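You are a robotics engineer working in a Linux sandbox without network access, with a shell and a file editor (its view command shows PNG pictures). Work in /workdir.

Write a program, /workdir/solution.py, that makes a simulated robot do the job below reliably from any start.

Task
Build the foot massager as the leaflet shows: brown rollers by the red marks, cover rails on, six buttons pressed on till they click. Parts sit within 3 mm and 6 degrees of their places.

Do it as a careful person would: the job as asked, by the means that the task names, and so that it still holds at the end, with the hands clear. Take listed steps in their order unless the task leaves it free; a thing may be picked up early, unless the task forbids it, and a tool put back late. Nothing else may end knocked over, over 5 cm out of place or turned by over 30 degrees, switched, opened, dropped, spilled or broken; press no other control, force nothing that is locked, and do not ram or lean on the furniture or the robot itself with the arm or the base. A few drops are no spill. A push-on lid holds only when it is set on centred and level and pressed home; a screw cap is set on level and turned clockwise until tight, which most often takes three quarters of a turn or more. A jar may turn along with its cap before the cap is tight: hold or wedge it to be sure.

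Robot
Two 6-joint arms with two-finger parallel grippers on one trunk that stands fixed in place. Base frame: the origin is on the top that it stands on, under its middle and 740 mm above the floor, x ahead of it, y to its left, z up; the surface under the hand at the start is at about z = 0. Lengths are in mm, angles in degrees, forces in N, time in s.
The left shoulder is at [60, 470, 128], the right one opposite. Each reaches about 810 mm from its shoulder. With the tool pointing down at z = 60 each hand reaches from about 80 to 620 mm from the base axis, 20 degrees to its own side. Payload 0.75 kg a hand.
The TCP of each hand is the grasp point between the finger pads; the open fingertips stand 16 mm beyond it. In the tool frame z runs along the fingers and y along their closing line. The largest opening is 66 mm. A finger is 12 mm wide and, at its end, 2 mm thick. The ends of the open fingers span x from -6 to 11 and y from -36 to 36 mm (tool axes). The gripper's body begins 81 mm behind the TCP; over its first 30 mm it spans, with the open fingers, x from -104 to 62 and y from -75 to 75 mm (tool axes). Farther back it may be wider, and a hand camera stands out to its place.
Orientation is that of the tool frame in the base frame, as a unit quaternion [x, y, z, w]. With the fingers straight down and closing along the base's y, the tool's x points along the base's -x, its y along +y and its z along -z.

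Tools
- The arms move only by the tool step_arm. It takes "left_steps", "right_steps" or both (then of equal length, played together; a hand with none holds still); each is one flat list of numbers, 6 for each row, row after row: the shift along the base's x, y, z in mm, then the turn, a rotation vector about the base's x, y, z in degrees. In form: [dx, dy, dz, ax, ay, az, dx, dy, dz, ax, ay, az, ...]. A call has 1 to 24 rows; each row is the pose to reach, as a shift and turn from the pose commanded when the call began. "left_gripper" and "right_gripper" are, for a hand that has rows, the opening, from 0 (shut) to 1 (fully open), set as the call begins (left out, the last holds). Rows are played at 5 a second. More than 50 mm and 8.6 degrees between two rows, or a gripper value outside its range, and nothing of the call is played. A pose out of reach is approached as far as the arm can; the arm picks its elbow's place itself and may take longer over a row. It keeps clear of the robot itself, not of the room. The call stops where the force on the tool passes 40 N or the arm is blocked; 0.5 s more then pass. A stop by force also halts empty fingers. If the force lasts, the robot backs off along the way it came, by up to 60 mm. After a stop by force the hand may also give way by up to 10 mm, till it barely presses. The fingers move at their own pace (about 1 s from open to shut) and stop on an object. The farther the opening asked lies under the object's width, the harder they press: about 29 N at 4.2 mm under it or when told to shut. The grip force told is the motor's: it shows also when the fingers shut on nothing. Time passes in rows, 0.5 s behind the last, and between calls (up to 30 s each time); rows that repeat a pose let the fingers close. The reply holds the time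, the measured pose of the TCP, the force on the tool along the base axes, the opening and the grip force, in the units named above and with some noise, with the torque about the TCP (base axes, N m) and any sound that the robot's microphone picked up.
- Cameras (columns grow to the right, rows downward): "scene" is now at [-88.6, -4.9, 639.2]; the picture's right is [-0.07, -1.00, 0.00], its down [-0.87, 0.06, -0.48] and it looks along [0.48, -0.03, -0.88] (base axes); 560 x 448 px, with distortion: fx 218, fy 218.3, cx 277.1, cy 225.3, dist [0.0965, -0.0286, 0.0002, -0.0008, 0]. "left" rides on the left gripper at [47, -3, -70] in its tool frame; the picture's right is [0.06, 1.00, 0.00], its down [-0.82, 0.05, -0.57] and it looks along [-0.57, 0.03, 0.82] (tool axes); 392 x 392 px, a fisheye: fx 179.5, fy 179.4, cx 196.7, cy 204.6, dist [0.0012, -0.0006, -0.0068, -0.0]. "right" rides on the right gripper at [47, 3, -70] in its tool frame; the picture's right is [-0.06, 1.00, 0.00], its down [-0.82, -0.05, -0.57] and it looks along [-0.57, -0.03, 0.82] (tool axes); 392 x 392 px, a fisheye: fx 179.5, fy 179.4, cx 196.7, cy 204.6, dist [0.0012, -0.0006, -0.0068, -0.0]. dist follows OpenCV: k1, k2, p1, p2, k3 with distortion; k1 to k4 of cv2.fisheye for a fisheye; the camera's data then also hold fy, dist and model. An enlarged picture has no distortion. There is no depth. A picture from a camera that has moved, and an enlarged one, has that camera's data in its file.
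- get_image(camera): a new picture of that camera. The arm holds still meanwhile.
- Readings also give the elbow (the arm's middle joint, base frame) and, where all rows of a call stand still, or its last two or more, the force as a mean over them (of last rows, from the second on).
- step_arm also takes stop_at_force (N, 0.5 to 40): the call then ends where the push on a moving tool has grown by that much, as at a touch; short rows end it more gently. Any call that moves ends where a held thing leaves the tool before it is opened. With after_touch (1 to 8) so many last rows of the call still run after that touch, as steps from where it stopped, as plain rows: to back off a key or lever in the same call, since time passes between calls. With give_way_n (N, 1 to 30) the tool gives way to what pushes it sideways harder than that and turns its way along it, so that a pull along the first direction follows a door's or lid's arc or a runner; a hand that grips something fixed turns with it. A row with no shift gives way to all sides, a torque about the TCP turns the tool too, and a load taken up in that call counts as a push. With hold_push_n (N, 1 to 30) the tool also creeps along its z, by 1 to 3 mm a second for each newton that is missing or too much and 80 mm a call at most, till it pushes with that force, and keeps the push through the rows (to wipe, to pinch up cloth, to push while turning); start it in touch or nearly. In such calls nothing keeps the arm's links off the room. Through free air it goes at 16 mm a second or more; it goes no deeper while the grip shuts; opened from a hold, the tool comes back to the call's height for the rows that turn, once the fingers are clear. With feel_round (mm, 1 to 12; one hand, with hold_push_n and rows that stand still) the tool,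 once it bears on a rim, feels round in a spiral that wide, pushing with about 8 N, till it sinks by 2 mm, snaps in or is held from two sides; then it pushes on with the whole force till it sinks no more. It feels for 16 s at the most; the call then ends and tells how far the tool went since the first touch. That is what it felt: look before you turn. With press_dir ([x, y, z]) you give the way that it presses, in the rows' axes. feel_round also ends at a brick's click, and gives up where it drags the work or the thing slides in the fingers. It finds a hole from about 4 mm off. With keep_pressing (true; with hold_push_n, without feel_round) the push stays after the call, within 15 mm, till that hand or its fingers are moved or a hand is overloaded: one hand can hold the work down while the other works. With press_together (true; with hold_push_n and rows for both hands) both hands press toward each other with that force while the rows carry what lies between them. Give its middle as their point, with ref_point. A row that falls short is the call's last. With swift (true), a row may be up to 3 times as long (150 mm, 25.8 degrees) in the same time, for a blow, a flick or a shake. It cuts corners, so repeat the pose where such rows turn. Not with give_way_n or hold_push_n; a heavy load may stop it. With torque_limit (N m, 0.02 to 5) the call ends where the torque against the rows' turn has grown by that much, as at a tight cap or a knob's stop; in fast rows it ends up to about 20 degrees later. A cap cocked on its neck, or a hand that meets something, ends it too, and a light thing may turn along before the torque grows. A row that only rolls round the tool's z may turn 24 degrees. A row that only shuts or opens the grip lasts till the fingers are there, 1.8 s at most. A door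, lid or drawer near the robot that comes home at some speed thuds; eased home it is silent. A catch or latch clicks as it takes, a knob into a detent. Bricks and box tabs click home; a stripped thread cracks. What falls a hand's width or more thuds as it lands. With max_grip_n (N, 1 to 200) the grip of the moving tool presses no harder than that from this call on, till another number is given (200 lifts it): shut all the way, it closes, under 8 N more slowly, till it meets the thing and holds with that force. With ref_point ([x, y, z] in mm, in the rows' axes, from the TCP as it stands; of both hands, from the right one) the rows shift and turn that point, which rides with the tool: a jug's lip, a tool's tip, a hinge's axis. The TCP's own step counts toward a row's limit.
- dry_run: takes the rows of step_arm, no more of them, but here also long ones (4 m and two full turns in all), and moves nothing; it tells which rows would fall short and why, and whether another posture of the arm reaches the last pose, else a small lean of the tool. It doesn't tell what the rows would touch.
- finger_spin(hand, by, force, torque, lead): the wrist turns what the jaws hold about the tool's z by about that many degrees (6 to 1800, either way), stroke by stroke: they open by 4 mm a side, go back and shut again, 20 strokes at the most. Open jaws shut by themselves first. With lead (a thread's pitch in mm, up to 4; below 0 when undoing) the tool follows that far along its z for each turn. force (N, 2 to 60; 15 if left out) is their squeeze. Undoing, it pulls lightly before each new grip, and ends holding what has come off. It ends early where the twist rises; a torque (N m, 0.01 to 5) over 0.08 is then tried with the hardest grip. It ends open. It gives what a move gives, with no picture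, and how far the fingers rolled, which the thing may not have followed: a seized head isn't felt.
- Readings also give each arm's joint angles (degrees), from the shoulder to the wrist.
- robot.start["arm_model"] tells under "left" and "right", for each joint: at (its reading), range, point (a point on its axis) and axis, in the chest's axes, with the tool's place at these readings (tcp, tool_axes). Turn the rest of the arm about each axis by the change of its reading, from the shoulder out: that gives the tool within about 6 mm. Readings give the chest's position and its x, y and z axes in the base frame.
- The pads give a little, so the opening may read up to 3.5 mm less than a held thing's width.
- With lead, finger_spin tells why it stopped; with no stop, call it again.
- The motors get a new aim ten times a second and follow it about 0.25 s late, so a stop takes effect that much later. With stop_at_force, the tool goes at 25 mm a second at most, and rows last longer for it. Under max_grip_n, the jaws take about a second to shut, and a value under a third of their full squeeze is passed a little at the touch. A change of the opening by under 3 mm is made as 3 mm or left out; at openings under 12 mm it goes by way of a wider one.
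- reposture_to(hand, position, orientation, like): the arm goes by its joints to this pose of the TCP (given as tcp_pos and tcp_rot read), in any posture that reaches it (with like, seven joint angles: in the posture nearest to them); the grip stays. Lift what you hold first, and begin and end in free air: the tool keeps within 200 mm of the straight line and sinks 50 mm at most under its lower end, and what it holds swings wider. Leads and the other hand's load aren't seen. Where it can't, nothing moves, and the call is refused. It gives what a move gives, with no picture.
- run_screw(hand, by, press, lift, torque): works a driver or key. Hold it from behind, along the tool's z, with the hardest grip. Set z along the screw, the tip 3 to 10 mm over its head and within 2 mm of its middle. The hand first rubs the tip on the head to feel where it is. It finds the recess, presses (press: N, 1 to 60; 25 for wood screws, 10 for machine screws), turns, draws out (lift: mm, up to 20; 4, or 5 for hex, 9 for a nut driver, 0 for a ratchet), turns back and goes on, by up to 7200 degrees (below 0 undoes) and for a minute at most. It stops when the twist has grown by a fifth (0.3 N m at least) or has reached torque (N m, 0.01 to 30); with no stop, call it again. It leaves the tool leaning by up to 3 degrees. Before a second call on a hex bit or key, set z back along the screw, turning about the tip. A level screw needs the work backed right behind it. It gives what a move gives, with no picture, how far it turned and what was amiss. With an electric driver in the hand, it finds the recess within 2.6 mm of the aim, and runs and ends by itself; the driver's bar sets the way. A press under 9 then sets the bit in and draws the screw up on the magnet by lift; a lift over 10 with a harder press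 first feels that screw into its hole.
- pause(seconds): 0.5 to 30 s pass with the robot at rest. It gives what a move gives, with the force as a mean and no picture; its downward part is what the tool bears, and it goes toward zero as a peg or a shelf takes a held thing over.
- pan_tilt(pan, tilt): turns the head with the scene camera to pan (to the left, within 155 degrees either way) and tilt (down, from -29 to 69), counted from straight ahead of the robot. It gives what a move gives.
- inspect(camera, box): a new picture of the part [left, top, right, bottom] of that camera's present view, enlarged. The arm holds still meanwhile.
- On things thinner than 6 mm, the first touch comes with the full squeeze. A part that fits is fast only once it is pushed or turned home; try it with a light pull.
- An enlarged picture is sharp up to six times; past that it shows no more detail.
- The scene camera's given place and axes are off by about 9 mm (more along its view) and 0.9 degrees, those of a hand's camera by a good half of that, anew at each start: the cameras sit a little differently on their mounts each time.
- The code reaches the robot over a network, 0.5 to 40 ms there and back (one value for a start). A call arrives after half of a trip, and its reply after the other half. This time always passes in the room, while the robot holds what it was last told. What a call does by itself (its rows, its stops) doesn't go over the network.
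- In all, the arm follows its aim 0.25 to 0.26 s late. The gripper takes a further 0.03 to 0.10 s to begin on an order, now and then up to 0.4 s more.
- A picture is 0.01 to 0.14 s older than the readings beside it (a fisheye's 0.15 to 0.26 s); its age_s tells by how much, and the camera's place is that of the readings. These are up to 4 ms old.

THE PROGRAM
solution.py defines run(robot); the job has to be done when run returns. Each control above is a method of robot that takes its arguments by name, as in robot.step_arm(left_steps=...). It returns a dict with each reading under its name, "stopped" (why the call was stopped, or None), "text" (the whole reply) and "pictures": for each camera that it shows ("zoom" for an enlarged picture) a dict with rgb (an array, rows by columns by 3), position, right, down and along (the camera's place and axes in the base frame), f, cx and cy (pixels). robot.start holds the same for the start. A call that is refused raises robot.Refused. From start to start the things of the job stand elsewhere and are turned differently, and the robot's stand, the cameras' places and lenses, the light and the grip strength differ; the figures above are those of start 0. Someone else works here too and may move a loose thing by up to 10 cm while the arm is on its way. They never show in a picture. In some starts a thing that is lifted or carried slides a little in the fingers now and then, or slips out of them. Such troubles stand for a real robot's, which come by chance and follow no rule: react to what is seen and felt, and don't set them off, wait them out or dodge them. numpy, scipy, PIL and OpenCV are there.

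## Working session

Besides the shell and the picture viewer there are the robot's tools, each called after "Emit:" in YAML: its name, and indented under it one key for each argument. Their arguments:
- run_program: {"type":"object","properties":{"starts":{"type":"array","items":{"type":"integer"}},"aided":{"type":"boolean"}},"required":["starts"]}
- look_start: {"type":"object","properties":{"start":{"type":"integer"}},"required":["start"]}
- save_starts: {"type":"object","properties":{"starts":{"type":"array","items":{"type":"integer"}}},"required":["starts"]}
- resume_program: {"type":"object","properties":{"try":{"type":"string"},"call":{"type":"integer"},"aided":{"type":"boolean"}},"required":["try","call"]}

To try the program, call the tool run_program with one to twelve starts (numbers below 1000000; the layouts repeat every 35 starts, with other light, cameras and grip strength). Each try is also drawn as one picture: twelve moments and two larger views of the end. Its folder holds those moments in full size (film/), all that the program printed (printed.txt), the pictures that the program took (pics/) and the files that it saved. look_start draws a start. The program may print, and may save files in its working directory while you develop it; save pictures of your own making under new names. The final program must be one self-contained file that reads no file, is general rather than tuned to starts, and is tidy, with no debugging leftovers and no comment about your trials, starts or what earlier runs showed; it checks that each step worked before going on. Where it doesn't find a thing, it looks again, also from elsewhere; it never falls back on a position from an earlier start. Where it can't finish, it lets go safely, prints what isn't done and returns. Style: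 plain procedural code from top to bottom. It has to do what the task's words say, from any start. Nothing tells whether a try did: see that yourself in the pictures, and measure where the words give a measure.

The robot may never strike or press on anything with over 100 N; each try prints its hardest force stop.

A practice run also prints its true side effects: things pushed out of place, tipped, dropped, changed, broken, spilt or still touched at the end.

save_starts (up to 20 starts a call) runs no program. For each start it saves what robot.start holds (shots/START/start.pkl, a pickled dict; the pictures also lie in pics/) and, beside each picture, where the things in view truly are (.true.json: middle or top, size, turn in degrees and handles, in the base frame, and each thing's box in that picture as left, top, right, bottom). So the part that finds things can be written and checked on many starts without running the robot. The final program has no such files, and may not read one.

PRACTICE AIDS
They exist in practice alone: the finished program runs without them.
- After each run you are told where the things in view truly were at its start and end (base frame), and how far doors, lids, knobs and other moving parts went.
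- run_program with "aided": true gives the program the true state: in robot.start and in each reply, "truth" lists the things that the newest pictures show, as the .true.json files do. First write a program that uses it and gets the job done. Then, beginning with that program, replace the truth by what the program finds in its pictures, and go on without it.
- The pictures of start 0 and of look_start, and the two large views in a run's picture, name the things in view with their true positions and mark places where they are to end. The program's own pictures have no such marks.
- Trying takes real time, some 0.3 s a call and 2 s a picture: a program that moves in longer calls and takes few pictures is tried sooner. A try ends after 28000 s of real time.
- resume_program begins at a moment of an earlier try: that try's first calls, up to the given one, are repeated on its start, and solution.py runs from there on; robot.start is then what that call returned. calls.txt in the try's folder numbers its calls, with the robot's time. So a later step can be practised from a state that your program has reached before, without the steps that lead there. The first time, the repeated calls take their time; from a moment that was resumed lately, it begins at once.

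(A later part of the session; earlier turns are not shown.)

```bash
cd /workdir && ls && wc -l src/*.py && cat src/00_head.py && cat src/50_survey.py
```

```text
__pycache__
dev
mk.sh
old
pics
runs
shots
solution.py
src
start0
tools.py
v
   47 src/00_head.py
   63 src/10_geometry.py
  161 src/20_shapes.py
  201 src/30_edges.py
  163 src/40_arm.py
  142 src/50_survey.py
  344 src/60_room.py
  158 src/70_plan.py
  387 src/80_job.py
 1666 total
"""Builds the foot massager: eight rollers into the frame, three rails over them, six buttons on the pegs.

Lengths are in mm and angles in degrees. A pose is a 4 x 4 matrix. A thing is a dict with its kind and
its pose. The own x of a roller, rail or button runs along its length or axis (a button's from the hole
to the dome). The frame's own x runs along the rollers, and its red marks lie towards its own -y.
"""
import itertools

import cv2
import numpy as np
from numpy.linalg import inv, norm
from scipy.optimize import least_squares
from scipy.spatial.transform import Rotation

ROWS = ("smooth", "ribbed", "green", "ribbed")
NAMES = {"smooth": "brown roller", "ribbed": "ribbed roller", "green": "green roller", "rail": "cover rail",
         "button": "button"}
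ROLLERS = ("smooth", "ribbed", "green")
WALLS, SLOTS, PEGS = (-111.3, 0.0, 111.3), (-68.25, -22.75, 22.75, 68.25), (-93.2, 93.2)
PLATE_TOP, SLOT_FLOOR, AXLE_HEIGHT, WALL_TOP, PEG_TOP = 11.6, 26.3, 30.4, 35.6, 57.0

SHOULDER, UPPER_ARM, FOREARM, WRIST_TO_TOOL = (60.0, 470.0, 128.0), (59.5, 0.0, 300.0), 300.0, 199.7
LOWEST, HIGHEST = np.array([-165, -95, 30, -120, 12, -167]), np.array([165, 67, 171, 120, 122, 167])
SAG, PLAY = np.array([0, -0.87, -0.27, 0, -0.07, 0]), np.array([0.2, 0.85, 0.5, 0.22, 0.25, 0.3])
HEAD_POSES = ((0, 60), (0, 60), (8, 56), (-8, 64))
PARK, TRAVEL_HEIGHT = (260, 420, 280), 85
UP = np.array([0.0, 0.0, 1.0])
DOWN = np.diag([-1.0, 1.0, -1.0])
RESTING = {"smooth": 15.7, "ribbed": 15.7, "green": 15.7, "rail": 6.0, "button": 9.0}
WIDTHS = {"smooth": 31.5, "ribbed": 31.5, "green": 31.5, "rail": 22.0, "button": 21.0}
UPRIGHT = dict.fromkeys(RESTING, np.eye(3)) | {"button": np.array([[0, 0, -1], [0, 1, 0], [1, 0, 0.0]])}
REDNESS = {"smooth": 0.7, "ribbed": 0.7, "green": -0.7, "rail": 0.7, "button": 0.7, "axle": -0.7, "mat": -0.7}
GATES = {"smooth": 21.5, "ribbed": 21.5, "green": 21.5, "rail": 23.5, "button": 11.0}
GUIDED = dict.fromkeys(ROLLERS, 9.0) | {"rail": 18.0}
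ENTERED = dict.fromkeys(ROLLERS, 10.0) | {"rail": 16.0, "button": 4.5}
RECOGNISED = dict.fromkeys(ROLLERS, 0.33) | {"rail": 0.5, "button": 0.75}
AIMS = dict.fromkeys(ROLLERS, (1.3, 1.3, 0.4, 0.4, 0.4, 1)) | {"rail": (1.6, 1.6, 0.4, 0.6, 0.6, 3),
                                                               "button": (1.1, 1.1, 0.4, 0.3, 0.3, 0.05)}
MISSES = ((0, 0, 0), (0, 0, 0), (1.3, 0, 0), (-1.3, 0, 0), (0, 1.2, 0), (0, -1.2, 0), (0, 0, 0))
DEPTHS = dict.fromkeys(ROLLERS, (4, 6, 10.5)) | {"rail": (10.5, 12.5), "button": (10, 11.5)}
SQUEEZES = ((11, 0), (7, 0), (5, 1), (4, 3), (4, 6))
FINGER_MIDDLE, RELAY, CARE = 3.6, 3.0, 1.5
LEAFLET_HALF, MAT_HALF, BASKET_HEIGHT = (3, 214, 153), (145, 105, 4), 92
CELL = 2.5
CELLS = np.stack(np.meshgrid(np.arange(-10, 690, CELL), np.arange(-510, 600, CELL), 0, indexing="ij"), -1)[:, :, 0]


# ---------------------------------------------------------------- finding things by their colours

def colour_classes(colours, grey):
    """Which of the colours are those of the things of the job, given the table's grey."""
    L = np.log((colours + 4) / (grey + 4))
    chroma = L[..., [0, 2]] - L[..., [1]]
    hue, strength = heading(chroma), norm(chroma, axis=-1)
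    warm = (strength > 0.16) & (hue > -85) & (hue < 15)
    dark = hue - 25 * L[..., 1] > -33
    red = warm & (chroma[..., 0] > 0.62) & (hue > -30)
    return {"wood": warm & ~dark, "brown": warm & dark & ~red & (L[..., 1] > -1.5), "red": red,
            "green": (strength > 0.25) & (abs(hue) > 165) | (strength > 0.25) & (hue < -110),
            "blue": (strength > 0.2) & (hue > 90) & (hue < 135),
            "pale blue": (strength > 0.15) & (hue > 126) & (hue < 165)}


def table_grey(colours):
    L = np.log(colours[colours.min(-1) > 0.6 * np.median(colours)] + 4)
    chroma, middle = L[:, [0, 2]] - L[:, [1]], np.array([0.05, 0.0])
    for radius in (0.2, 0.15, 0.1, 0.06):
        near = norm(chroma - middle, axis=1) <= max(radius, norm(chroma - middle, axis=1).min())
        middle = np.median(chroma[near], 0)
    return np.exp(np.median(L[near], 0)) - 4


def top_view(views, height, leaflet):
    """The colour classes at the table's cells, where the views see them at this height."""
    cells = CELLS + height * UP
    colours, seen = np.zeros(cells.shape, np.float32), np.zeros(cells.shape[:2], bool)
    for view in views:
        uv = pixels(view, cells)
        inside = in_picture(view, uv, 1)
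        colours[inside], seen = sample(view["rgb"].astype(np.float32), uv)[inside], seen | inside
    eye, P = carry(inv(leaflet["pose"]), views[0]["pose"][:3, 3]), carry(inv(leaflet["pose"]), cells)
    crossing = P + (eye - P) * (P[..., :1] / (P[..., :1] - eye[0]))
    seen &= ~((P[..., 0] > 0) & (abs(crossing[..., 1:]) < np.add(leaflet["half"][1:], 6)).all(-1))
    classes = colour_classes(colours, table_grey(colours[seen]))
    return {name: (mask & seen).astype(np.float32) for name, mask in classes.items()}


def footprint(half, yaw, offsets):
    """Which of the offsets lie in a turned rectangle, or in a disc where it has a single measure."""
    P = offsets @ about("z", yaw)[:2, :2]
    return norm(P, axis=-1) < half[0] if len(half) == 1 else (abs(P) < half).all(-1)


def best_footprint(mask, half, step=6):
    """Where the mask fills such a footprint best and is empty around it: the score and the pose."""
    count = int((norm(half) + 14) / CELL) + 1
    offsets = grid(*[np.arange(-count, count + 1) * CELL] * 2).reshape(2 * count + 1, -1, 2)
    best = (-1, None)
    for yaw in range(0, 180 if len(half) == 2 else 1, step):
        core = footprint(half, yaw, offsets)
        rim = footprint(np.add(half, 13), yaw, offsets) & ~footprint(np.add(half, 4), yaw, offsets)
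        score = cv2.filter2D(mask, -1, core / core.sum() - 0.6 * rim / rim.sum(), borderType=cv2.BORDER_CONSTANT)
        score = cv2.GaussianBlur(score, (0, 0), 1)
        if score.max() > best[0]:
            best = score.max(), pose(about("z", yaw), CELLS.reshape(-1, 3)[score.argmax()])
    return best


def covered(T, half):
    """Which of the table's cells lie in the footprint at T."""
    return footprint(half, heading(T[:3, 0]), CELLS[..., :2] - T[:2, 3])


def find_leaflet(view):
    """The leaflet is the bright board that leans behind the work."""
    half = np.array(LEAFLET_HALF, float)
    rim = np.r_[grid([0], np.linspace(-0.9, 0.9, 12), [-1, 1]), grid([0], [-1, 1], np.linspace(-0.9, 0.9, 12))]
    inwards = -7.0 * np.trunc(rim)
    brightness = np.log(view["image"].sum(2) + 10)
    best = np.array([530.0, 0, 0, 32, 1])
    for ranges in ([np.arange(-90, 130, 6), np.arange(-220, 220, 6), np.arange(-15, 16, 3), [0], [0]],
                   [np.arange(-6, 7, 2)] * 2 + [np.arange(-2, 3), [-3, 0, 3], [-0.02, 0, 0.02]]):
        tries = best + grid(*ranges)
        T = pose(about("z", tries[:, 2]) @ about("y", tries[:, 3]) * tries[:, 4, None, None], tries[:, :3] * [1, 1, 0])
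        inner, outer = (np.concatenate([sample(brightness, pixels(view, carry(piece, rim * half + half * UP + d)))
                                        for piece in np.array_split(T, 4)]) for d in (inwards, -inwards))
        best = tries[np.clip(inner - outer, -0.4, 0.4).mean(1).argmax()]
    T = pose(about("z", best[2]) @ about("y", best[3]), best[:3] * [1, 1, 0])
    return {"kind": "leaflet", "pose": T @ pose(p=half * [1, 0, 1]), "half": half}


def find_frame(top):
    """The frame's rough pose in a top view, or None."""
    score, T = best_footprint(top["wood"] + top["red"] + top["brown"] + top["green"], (126, 108), 4)
    if score < 0.55:
        return None
    turns = T @ pose(about("z", [0, 90, 180, 270]))
    marks = [(top["red"][covered(turned @ pose(p=[0, -96, 0]), (95, 22))].sum()
              + top["brown"][covered(turned @ pose(p=[0, -68, 0]), (95, 22))].sum()) for turned in turns]
    return {"kind": "frame", "pose": turns[np.argmax(marks)]} if max(marks) > 300 / CELL ** 2 else None


def in_sight(eye, things):
    """Which of the table's cells, at the height of a roller's axle, the eye sees past the things."""
    cells = CELLS[::2, ::2] + 16 * UP
    return ~hidden(cells.reshape(-1, 3), eye, things, 3).reshape(cells.shape[:2]).repeat(2, 0).repeat(2, 1)


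def find_loose(top, free, supports, eye):
    """The rough poses of the parts in the free cells of a top view at the height of a roller's axle."""
    parts = []
    for kind, colour, half, count in (("rail", "wood", (104, 11), 3), ("ribbed", "wood", (43, 15), 4),
                                      ("green", "green", (43, 15), 2), ("smooth", "brown", (43, 15), 2),
                                      ("button", "brown", (10,), 6)):
        for _ in range(count):
            score, T = best_footprint(top[colour] * free, half, 3 if kind == "rail" else 9)
            if score < (0.62 if kind == "rail" else 0.45):
                break
            heights = np.arange(70, -1, -2)[:, None]
            places = eye + (raised(T, 16)[:3, 3] - eye) * (eye[2] - heights - RESTING[kind]) / (eye[2] - 16)
            borne = np.any([distance(thing, places - (RESTING[kind] + 1) * UP) < 0 for thing in supports], 0)
            place = places[np.argmax(borne | (heights[:, 0] == 0))]
            parts.append({"kind": kind, "pose": pose(T[:3, :3] @ UPRIGHT[kind], place)})
            free = free & ~covered(T, np.add(half, 7))
    return parts


def opened(mask, size):
    """The mask without what is narrower than so many cells."""
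    return cv2.morphologyEx(mask, cv2.MORPH_OPEN, np.ones((size, size)))


def find_furnishings(top):
    """The blue mats that the parts lie on, and the pale blue basket."""
    things, blue, pale = [], opened(top["blue"], 3), top["pale blue"] * (CELLS[..., 0] > 60)
    filled = np.maximum(blue, 0.6 * (top["wood"] + top["brown"] + top["green"])) * (1 - opened(pale, 9))
    for _ in range(2):
        score, T = best_footprint(filled, MAT_HALF[:2], 2)
        if score > 0.5 and blue[covered(T, MAT_HALF[:2])].mean() > 0.3:
            things.append({"kind": "mat", "pose": raised(T, MAT_HALF[2]), "half": MAT_HALF})
            for mask in (filled, pale):
                mask[covered(T, np.add(MAT_HALF[:2], 8))] = 0
    basket = CELLS[opened(pale, 9) > 0]
    if len(basket) > 300:
        low, high = np.percentile(basket, 0.5, axis=0) - 8, np.percentile(basket, 99.5, axis=0) + BASKET_HEIGHT * UP
        things.append({"kind": "basket", "pose": pose(p=(low + high) / 2), "half": (high - low) / 2})
    return things
```

```bash
cd /workdir && cat src/60_room.py
```

```text
# ---------------------------------------------------------------- keeping clear

def make_seats():
    """The places of the parts in the frame's axes, step by step as the leaflet has them."""
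    steps = [[(kind, pose(p=[side * WALLS[2] / 2, y, AXLE_HEIGHT])) for side in (-1, 1)]
             for kind, y in zip(ROWS, SLOTS)]
    steps.append([("rail", pose(about("z", 90), [x, 0, WALL_TOP + RAIL_HALF[2]])) for x in WALLS])
    steps.append([("button", pose(UPRIGHT["button"], [x, y, WALL_TOP + 2 * RAIL_HALF[2] + RESTING["button"]]))
                  for x, y in grid(WALLS, PEGS)])
    return [[{"kind": kind, "place": place, "filled": False} for kind, place in step] for step in steps]


def make_world(robot):
    arms = [make_arm(robot.start, hand) for hand in ("left", "right")]
    posts = [(-20, 0, 40, 700), (-20, 0, 63, 150)]
    posts += [(*arm["shoulder"][:2], radius, height) for arm in arms for radius, height in ((112, 135), (92, 250))]
    return {"robot": robot, "arms": arms, "steps": make_seats(), "frame": None, "loose": [], "furnishings": [],
            "scene error": np.eye(4), "troubles": [],
            "posts": [{"kind": "post", "pose": pose(p=[x, y, height / 2]), "half": (radius, radius, height / 2)}
                      for x, y, radius, height in posts]}


def seated(world, seat):
    return {"kind": seat["kind"], "pose": world["frame"]["pose"] @ seat["place"]}


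def all_seats(world, filled):
    return [seat for step in world["steps"] for seat in step if seat["filled"] == filled]


def assembly(world):
    """The frame and the parts that are on it."""
    return [] if world["frame"] is None else [world["frame"]] + [seated(world, seat) for seat in all_seats(world, True)]


def mats(world):
    return [thing for thing in world["furnishings"] if thing["kind"] == "mat"]


def everything(world):
    return world["posts"] + world["furnishings"] + world["loose"] + assembly(world)


def hand_points(opening):
    """Points on the fingers, the gripper and the wrist in the tool's axes, and the room that each needs."""
    x0, x1, y0, y1 = finger_section(back := np.array([0, 2.5, 5, 8, 12, 16, 21, 27, 34, 42, 51, 60]))
    finger = np.concatenate([np.stack([x0 + share * (x1 - x0), side * (opening / 2 + y), FINGERTIP - back], 1)
                             for share in (0, 0.5, 1) for y in (y0, y1) for side in (-1, 1)])
    body = np.r_[grid([-20, 25], np.linspace(-75, 75, 8), [-81, -110]), grid([35, 62], [-14, 14], [-57, -85]),
                 grid([-20, 25], np.multiply([-1, -0.5, 0.5, 1], opening / 2 + 36), [-55]),
                 grid(np.linspace(-104, -25, 5), [-25, 0, 25], [-81, -135]),
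                 grid([-45, 45], [-45, 45], [-130, -170, -210, -245])]
    return np.r_[finger, body], np.r_[1.0 + 0.1 * (FINGERTIP - finger[:, 2]), np.full(len(body), 9.0)]


def part_points(part):
    """Points along a part's axis, and the room that each needs."""
    length, radius = {"rail": (105, 13), "button": (0, 12)}.get(part["kind"], (53, 16))
    points = carry(part["pose"], grid(np.linspace(-length, length, 1 + length // 7), [0], [0]))
    return points, np.full(len(points), radius)


def clearance(points, room, things, floor=0.0):
    """How much more room than they need these points have, from the things and from the floor."""
    least = (points[..., 2] - room).min() - floor
    low, high = points.reshape(-1, 3).min(0), points.reshape(-1, 3).max(0)
    for thing in things:
        middle = thing["pose"][:3, 3]
        if norm(np.clip(middle, low, high) - middle) < thing_size(thing) + 40:
            least = min(least, (distance(thing, points) - room).min())
    return least


def load_points(arm, opening=None):
    """The points of the hand and of what it holds."""
    pieces = [hand_points(arm["opening"] if opening is None else opening)]
    pieces += [part_points(arm["held"])] if arm["held"] else []
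    return [np.concatenate(piece) for piece in zip(*pieces)]


def hovering(tool, points, room):
    """The tool's pose, raised till all its points are at travelling height."""
    return raised(tool, max(0.0, TRAVEL_HEIGHT - (carry(tool, points)[:, 2] - room).min()))


def travel(world, arm, tool, opening=None):
    """Takes the tool to this pose on an arc that keeps clear of everything, once the other arm is out of the way."""
    for other in world["arms"]:
        if other is not arm:
            park(world, other)
    return fly(world, arm, tool, opening)


def fly(world, arm, tool, opening=None):
    robot, things = world["robot"], everything(world)
    points, room = load_points(arm, max(arm["opening"], opening or 0))
    above = hovering(tool_pose(arm), points, room)
    for _ in range(2):
        if above[2, 3] > tool_pose(arm)[2, 3] + 8:
            attain(robot, arm, above, 20)
    goal, lifts = readings_for(arm, tool), (0, 5, 10, 16, 24, 34, 46)
    spare = [min(8, clearance(carry(tool_pose(arm, arc(arm["q"], goal, 24, lift)[2:-2]), points), room, things,
                              TRAVEL_HEIGHT - 20)) for lift in lifts]
    options = {} if opening is None else {arm["hand"] + "_gripper": min(opening / 66, 1.0)}
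    return attain(robot, arm, tool, 40, lifts[np.argmax(spare)], **options)


def park(world, arm):
    """Takes the arm to its own side, where it hides nothing."""
    tool = pose(DOWN, np.multiply(PARK, [1, arm["side"], 1]))
    arm["parked"] = arm["parked"] or fly(world, arm, tool) or fly(world, arm, tool)


# ---------------------------------------------------------------- looking

def box_around(view, points, margin):
    uv, size = pixels(view, points).reshape(-1, 2), np.array(view["rgb"].shape[1::-1])
    return np.r_[np.clip(uv.min(0) - margin, 0, size - 24), np.clip(uv.max(0) + margin, 24, size)].astype(int).tolist()


def scene_view(world, points=None):
    """A picture from the head: the whole view, or these points enlarged."""
    if points is None:
        picture = world["robot"].get_image(camera="scene")["pictures"]["scene"]
    else:
        box = box_around(world["scene"], points, 2)
        picture = world["robot"].inspect(camera="scene", box=box)["pictures"]["zoom"]
    return make_view(picture, world["scene error"] @ told_camera(picture))


def hand_view(world, arm, points=None):
    """A picture from the hand: the whole view, or these points enlarged."""
    robot, hand = world["robot"], arm["hand"]
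    if points is None:
        picture = robot.get_image(camera=hand)["pictures"][hand]
    else:
        lens = dict(arm["lens"], pose=tool_pose(arm) @ arm["mount"])
        picture = robot.inspect(camera=hand, box=box_around(lens, points, 4))["pictures"]["zoom"]
    arm["q"] = inverse(arm, told_camera(picture) @ inv(arm["told mount"]))
    return make_view(picture, tool_pose(arm) @ arm["mount"])


def corners(thing, margin):
    """The corners of a box around the thing."""
    half = {"button": (10, 10, 10), "rail": RAIL_HALF, "frame": (124, 106, 30)}.get(thing["kind"], (53, 15, 15))
    middle = 30 * UP if thing["kind"] == "frame" else 0
    return carry(thing["pose"], middle + grid(*[(-1, 1)] * 3) * np.add(half, margin))


def close_views(world, arm, part, margin):
    """Enlarged pictures of a part from the hand; of a rail, one for each end."""
    if part["kind"] != "rail":
        return [hand_view(world, arm, corners(part, margin))]
    box = grid(*[(-1, 1)] * 3) * np.add((10, 10, 4), margin)
    return [hand_view(world, arm, carry(part["pose"], box + [x, 0, 0])) for x in PEGS]


def fit_frame(world, views, rough, spread, others=()):
    """The frame as the views show it near the rough pose, or None."""
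    parts = [{"kind": seat["kind"], "pose": seat["place"]} for seat in all_seats(world, True)]
    frame = fit_shape(views, dict(rough, parts=parts), others, spread, (2.5, 1.5, 0.8, 0.6))
    return frame if frame["agreement"] > 0.3 and frame["share"] > 0.42 else None


def look_at_frame(world, arm, seat, shift):
    """Measures from the hand where the frame stands, most closely at this seat. Tells whether it is where it was."""
    others, T = [fingers(arm)] + ([held_part(arm)] if arm["held"] else []), world["frame"]["pose"]
    views = [hand_view(world, arm)] + close_views(world, arm, seated(world, seat), 14)
    level = {"kind": "frame", "pose": pose(about("z", heading(T[:3, 0])), T[:3, 3] * [1, 1, 0])}
    frame = fit_frame(world, views, level, [shift, shift, 0.7, 0.2, 0.2, shift / 2], others)
    if frame is None or frame["agreement"] < 0.45 or norm(gap(frame["pose"], level["pose"])) > 9:
        return False
    world["frame"] = frame
    return True


def axle_evidence(view, roller):
    """Above zero where the view shows the bare metal of the nearer axle end just beyond the body, else below."""
    eye = carry(inv(roller["pose"]), view["pose"][:3, 3])
    line = [np.sign(eye[0]) * np.array([x, 0, 0]) + r * unit(eye * [0, 1, 1]) for x, r in ((41, 14), (50, AXLE_RADIUS))]
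    uv = pixels(view, carry(roller["pose"], np.add(np.array(line)[:, None], grid(*[(-0.8, 0, 0.8)] * 3))))
    body, axle = np.log(np.median(sample(view["image"], uv), 1) + 6).std(1)
    return float(np.interp(axle / (body + 0.01), [0.4, 0.9], [1, -1])) if in_picture(view, uv).all() else 0.0


def with_merit(views, part):
    bonus = np.mean([axle_evidence(view, part) for view in views]) if part["kind"] in ROLLERS else 0
    return dict(part, merit=part["agreement"] + 0.1 * bonus)


def fit_part(views, rough, others, spread):
    """The part as the views show it near the rough pose. A roller is also tried one rib further each way."""
    fits = [fit_shape(views, rough, others, spread)]
    if rough["kind"] in RIBS and spread[0] > 2:
        fits += [fit_shape(views, dict(rough, pose=fits[0]["pose"] @ pose(p=[x, 0, 0])), others, np.divide(spread, 2))
                 for x in np.multiply(RIBS[rough["kind"]], [-1, 1])]
    return max((with_merit(views, fit) for fit in fits), key=lambda fit: fit["merit"])


def hole_evidence(view, button):
    """Above zero where the view shows the dark hole as it should, below zero where it should but doesn't."""
    hole = carry(button["pose"], [-RESTING["button"], 0, 0])
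    if angle_between(hole - view["pose"][:3, 3], button["pose"][:3, 0]) > 72:
        return 0.0
    inner, outer = (sample(view["image"], pixels(view, carry(button["pose"], circle([-9, 0, 0], r, "x", 12)[0]))[None])
                    for r in (2.2, 6.7))
    return float(np.interp(np.median(inner[..., 0]) / np.median(outer[..., 0]), [0.65, 0.85], [1, -1]))


def lies_flat(middle, things):
    """Whether a button there rests on the bare table or well on a mat, with nothing to lean on."""
    for thing in things:
        if thing["kind"] == "mat":
            if -2 < (abs(carry(inv(thing["pose"]), middle)) - MAT_HALF)[:2].max() < 16:
                return False
        elif distance(thing, middle) < 13:
            return False
    return True


def fit_button(views, rough, others):
    """As fit_part, for a button that may stand or lie any way round. Only one that lies flat is known well."""
    rough = dict(rough, pose=pose(UPRIGHT["button"], rough["pose"][:3, 3]))
    middle = fit_part(views, rough, others, [6, 6, 6, 0.01, 0.01, 0.01])["pose"][:3, 3]
    flat = lies_flat(middle, others)
    axes = np.r_[grid([0], [-90, 90]), grid(np.arange(0, 360, 15), [0]), grid(np.arange(0, 360, 30), [-58, 58])]
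    fits = []
    for yaw, slope in axes[:26] if flat else axes:
        part = dict(rough, pose=pose(about("z", yaw) @ about("y", slope), middle))
        singly = [(view, refine([view], part, others, [1.5] * 3 + [0.01] * 3, (4, 2.5, 1.5, 0.8))) for view in views]
        borne = np.mean([agreement([view], fit, others) for view, fit in singly])
        merit = borne + 0.4 * sum(hole_evidence(view, fit) for view, fit in singly) + 0.04 * (slope == -90)
        place = np.mean([fit["pose"][:3, 3] for _, fit in singly], 0)
        fits.append(dict(part, pose=pose(part["pose"][:3, :3], place), agreement=borne, merit=merit, flat=flat))
    return max(fits, key=lambda fit: fit["merit"])


def survey(world):
    """Looks the table over from the head, with the arms out of the way. Tells whether the frame is found."""
    for arm in world["arms"]:
        park(world, arm)
    world["scene"] = scene_view(world)
    leaflet = find_leaflet(world["scene"])
    views = [world["scene"]] + [scene_view(world, grid(xs, ys, [0])) for xs in ((300, 690), (0, 340))
                                for ys in ((-510, 30), (-30, 510))]
    top = top_view(views, 16, leaflet)
    rough = find_frame(top)
    if rough is None:
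        return False
    frame = fit_frame(world, [scene_view(world, corners(rough, 10))], rough, [5, 5, 8, 1, 1, 2])
    world.update(frame=frame or rough, leaflet=leaflet,
                 furnishings=[leaflet] + find_furnishings(top_view(views, 8, leaflet)))
    eye = world["scene"]["pose"][:3, 3]
    parts = find_loose(top, in_sight(eye, assembly(world)) & ~covered(rough["pose"], (130, 112)), mats(world), eye)
    world["loose"] = parts + [part for part in world["loose"] if part.get("sought") and is_new(part, parts)]
    return frame is not None


def is_new(part, parts):
    """Whether none of the parts is this one, seen before."""
    return all(other["kind"] != part["kind"] or norm((other["pose"] - part["pose"])[:2, 3]) > 18 for other in parts)


# ---------------------------------------------------------------- calibration

def find_mount(robot, arm):
    """Finds how the hand's camera sits, from the fingers in its picture."""
    view = make_view(robot.start["pictures"][arm["hand"]], arm["told mount"])
    hand = locate([view], fingers(arm, np.eye(4)), [], [5, 5, 5, 0.5, 0.5, 0.5])
    hand = refine([view], hand, [], [3, 3, 3, 0.5, 0.5, 0.7])
    if hand["share"] > 0.5:
        arm["mount"] = inv(hand["pose"]) @ arm["told mount"]


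def viewpoints(world, arm, target, tilts, ranges):
    """Poses of the tool, the easiest first, from which the hand's camera sees the target above the fingers."""
    yaw, tilt, way = grid(np.arange(0, 360, 15), tilts, ranges).T
    tools = pose(about("z", yaw) @ DOWN @ about("y", tilt))
    camera = tools @ arm["mount"]
    tools[:, :3, 3] = target - unit(camera[:, :3, 2] - 0.3 * camera[:, :3, 1]) * way[:, None] - camera[:, :3, 3]
    points, room = load_points(arm)
    costs = strain(arm, tools)
    return np.array([tools[k] for k in np.argsort(costs) if costs[k] < 1.5
                     and clearance(carry(tools[k], points), room, everything(world), TRAVEL_HEIGHT - 20) > 15])


def visit(world, target):
    """Takes the nearest arm that can to where its camera sees the target. Gives that arm, or None."""
    for arm in sorted(world["arms"], key=lambda arm: norm(arm["shoulder"] - target)):
        for tool in viewpoints(world, arm, target, (-20, 0, 20), (190, 240))[:1]:
            if travel(world, arm, tool):
                return arm
    return None


def unlike(arm, tools, count):
    """So many of the tool's poses, as unlike each other as may be."""
    q, chosen = inverse(arm, tools) * [1, 1, 1, 0.5, 1, 0.25], [0]
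    while len(chosen) < count:
        chosen.append(norm(q[:, None] - q[chosen], axis=2).min(1).argmax())
    return tools[sorted(chosen, key=lambda k: q[k, 5])]


def calibrate(world):
    """Finds the errors of the joints and of the cameras from views of the frame. Tells whether that worked."""
    arms, before, sightings = world["arms"], world["frame"]["pose"], []
    for number, arm in enumerate(arms):
        for tool in unlike(arm, viewpoints(world, arm, before[:3, 3], (-20, 0, 20), (230, 280)), 6):
            travel(world, arm, tool)
            view = hand_view(world, arm)
            rough = find_frame(top_view([view], 16, world["leaflet"]))
            frame = rough and fit_frame(world, [view], rough, [6, 6, 10, 3, 3, 2], [fingers(arm)])
            if frame:
                sightings.append((number, arm["q"], inv(frame["pose"]) @ view["pose"]))
    if np.bincount([number for number, _, _ in sightings], minlength=2).min() < 3:
        return False
    if not survey(world) or norm(gap(world["frame"]["pose"], before)[[0, 1, 5]]) > 4:
        return False
    start = pose(about("z", heading(before[:3, 0])), before[:3, 3] * [1, 1, 0])

    def unpack(x):
        return moved(start, [x[0], x[1], 0, 0, 0, x[2]]), x[3:15].reshape(2, 6), x[15:].reshape(2, 6)

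    def errors(x):
        frame, offsets, mounts = unpack(x)
        ahead, found = pose(p=100 * UP), []
        for number, q, camera in sightings:
            model = forward(arms[number], q + offsets[number])[0] @ arms[number]["mount"] @ twist(mounts[number])
            found.append(gap(frame @ camera @ ahead, model @ ahead) * [1, 1, 1, 3, 3, 3])
        unlikely = np.r_[x[:3] / [15, 15, 2], offsets.ravel() / 4, (mounts / np.repeat([0.6, 0.3], 3)).ravel()]
        return np.r_[np.ravel(found), unlikely]

    solution = least_squares(errors, least_squares(errors, np.zeros(27)).x, loss="soft_l1", f_scale=0.7)
    if np.median(abs(solution.fun[:6 * len(sightings)])) > 1:
        return False
    frame, offsets, mounts = unpack(solution.x)
    for arm, offset, mount in zip(arms, offsets, mounts):
        arm.update(offsets=offset, mount=arm["mount"] @ twist(mount))
    world["scene error"] = frame @ inv(world["frame"]["pose"]) @ world["scene error"]
    return survey(world)
```

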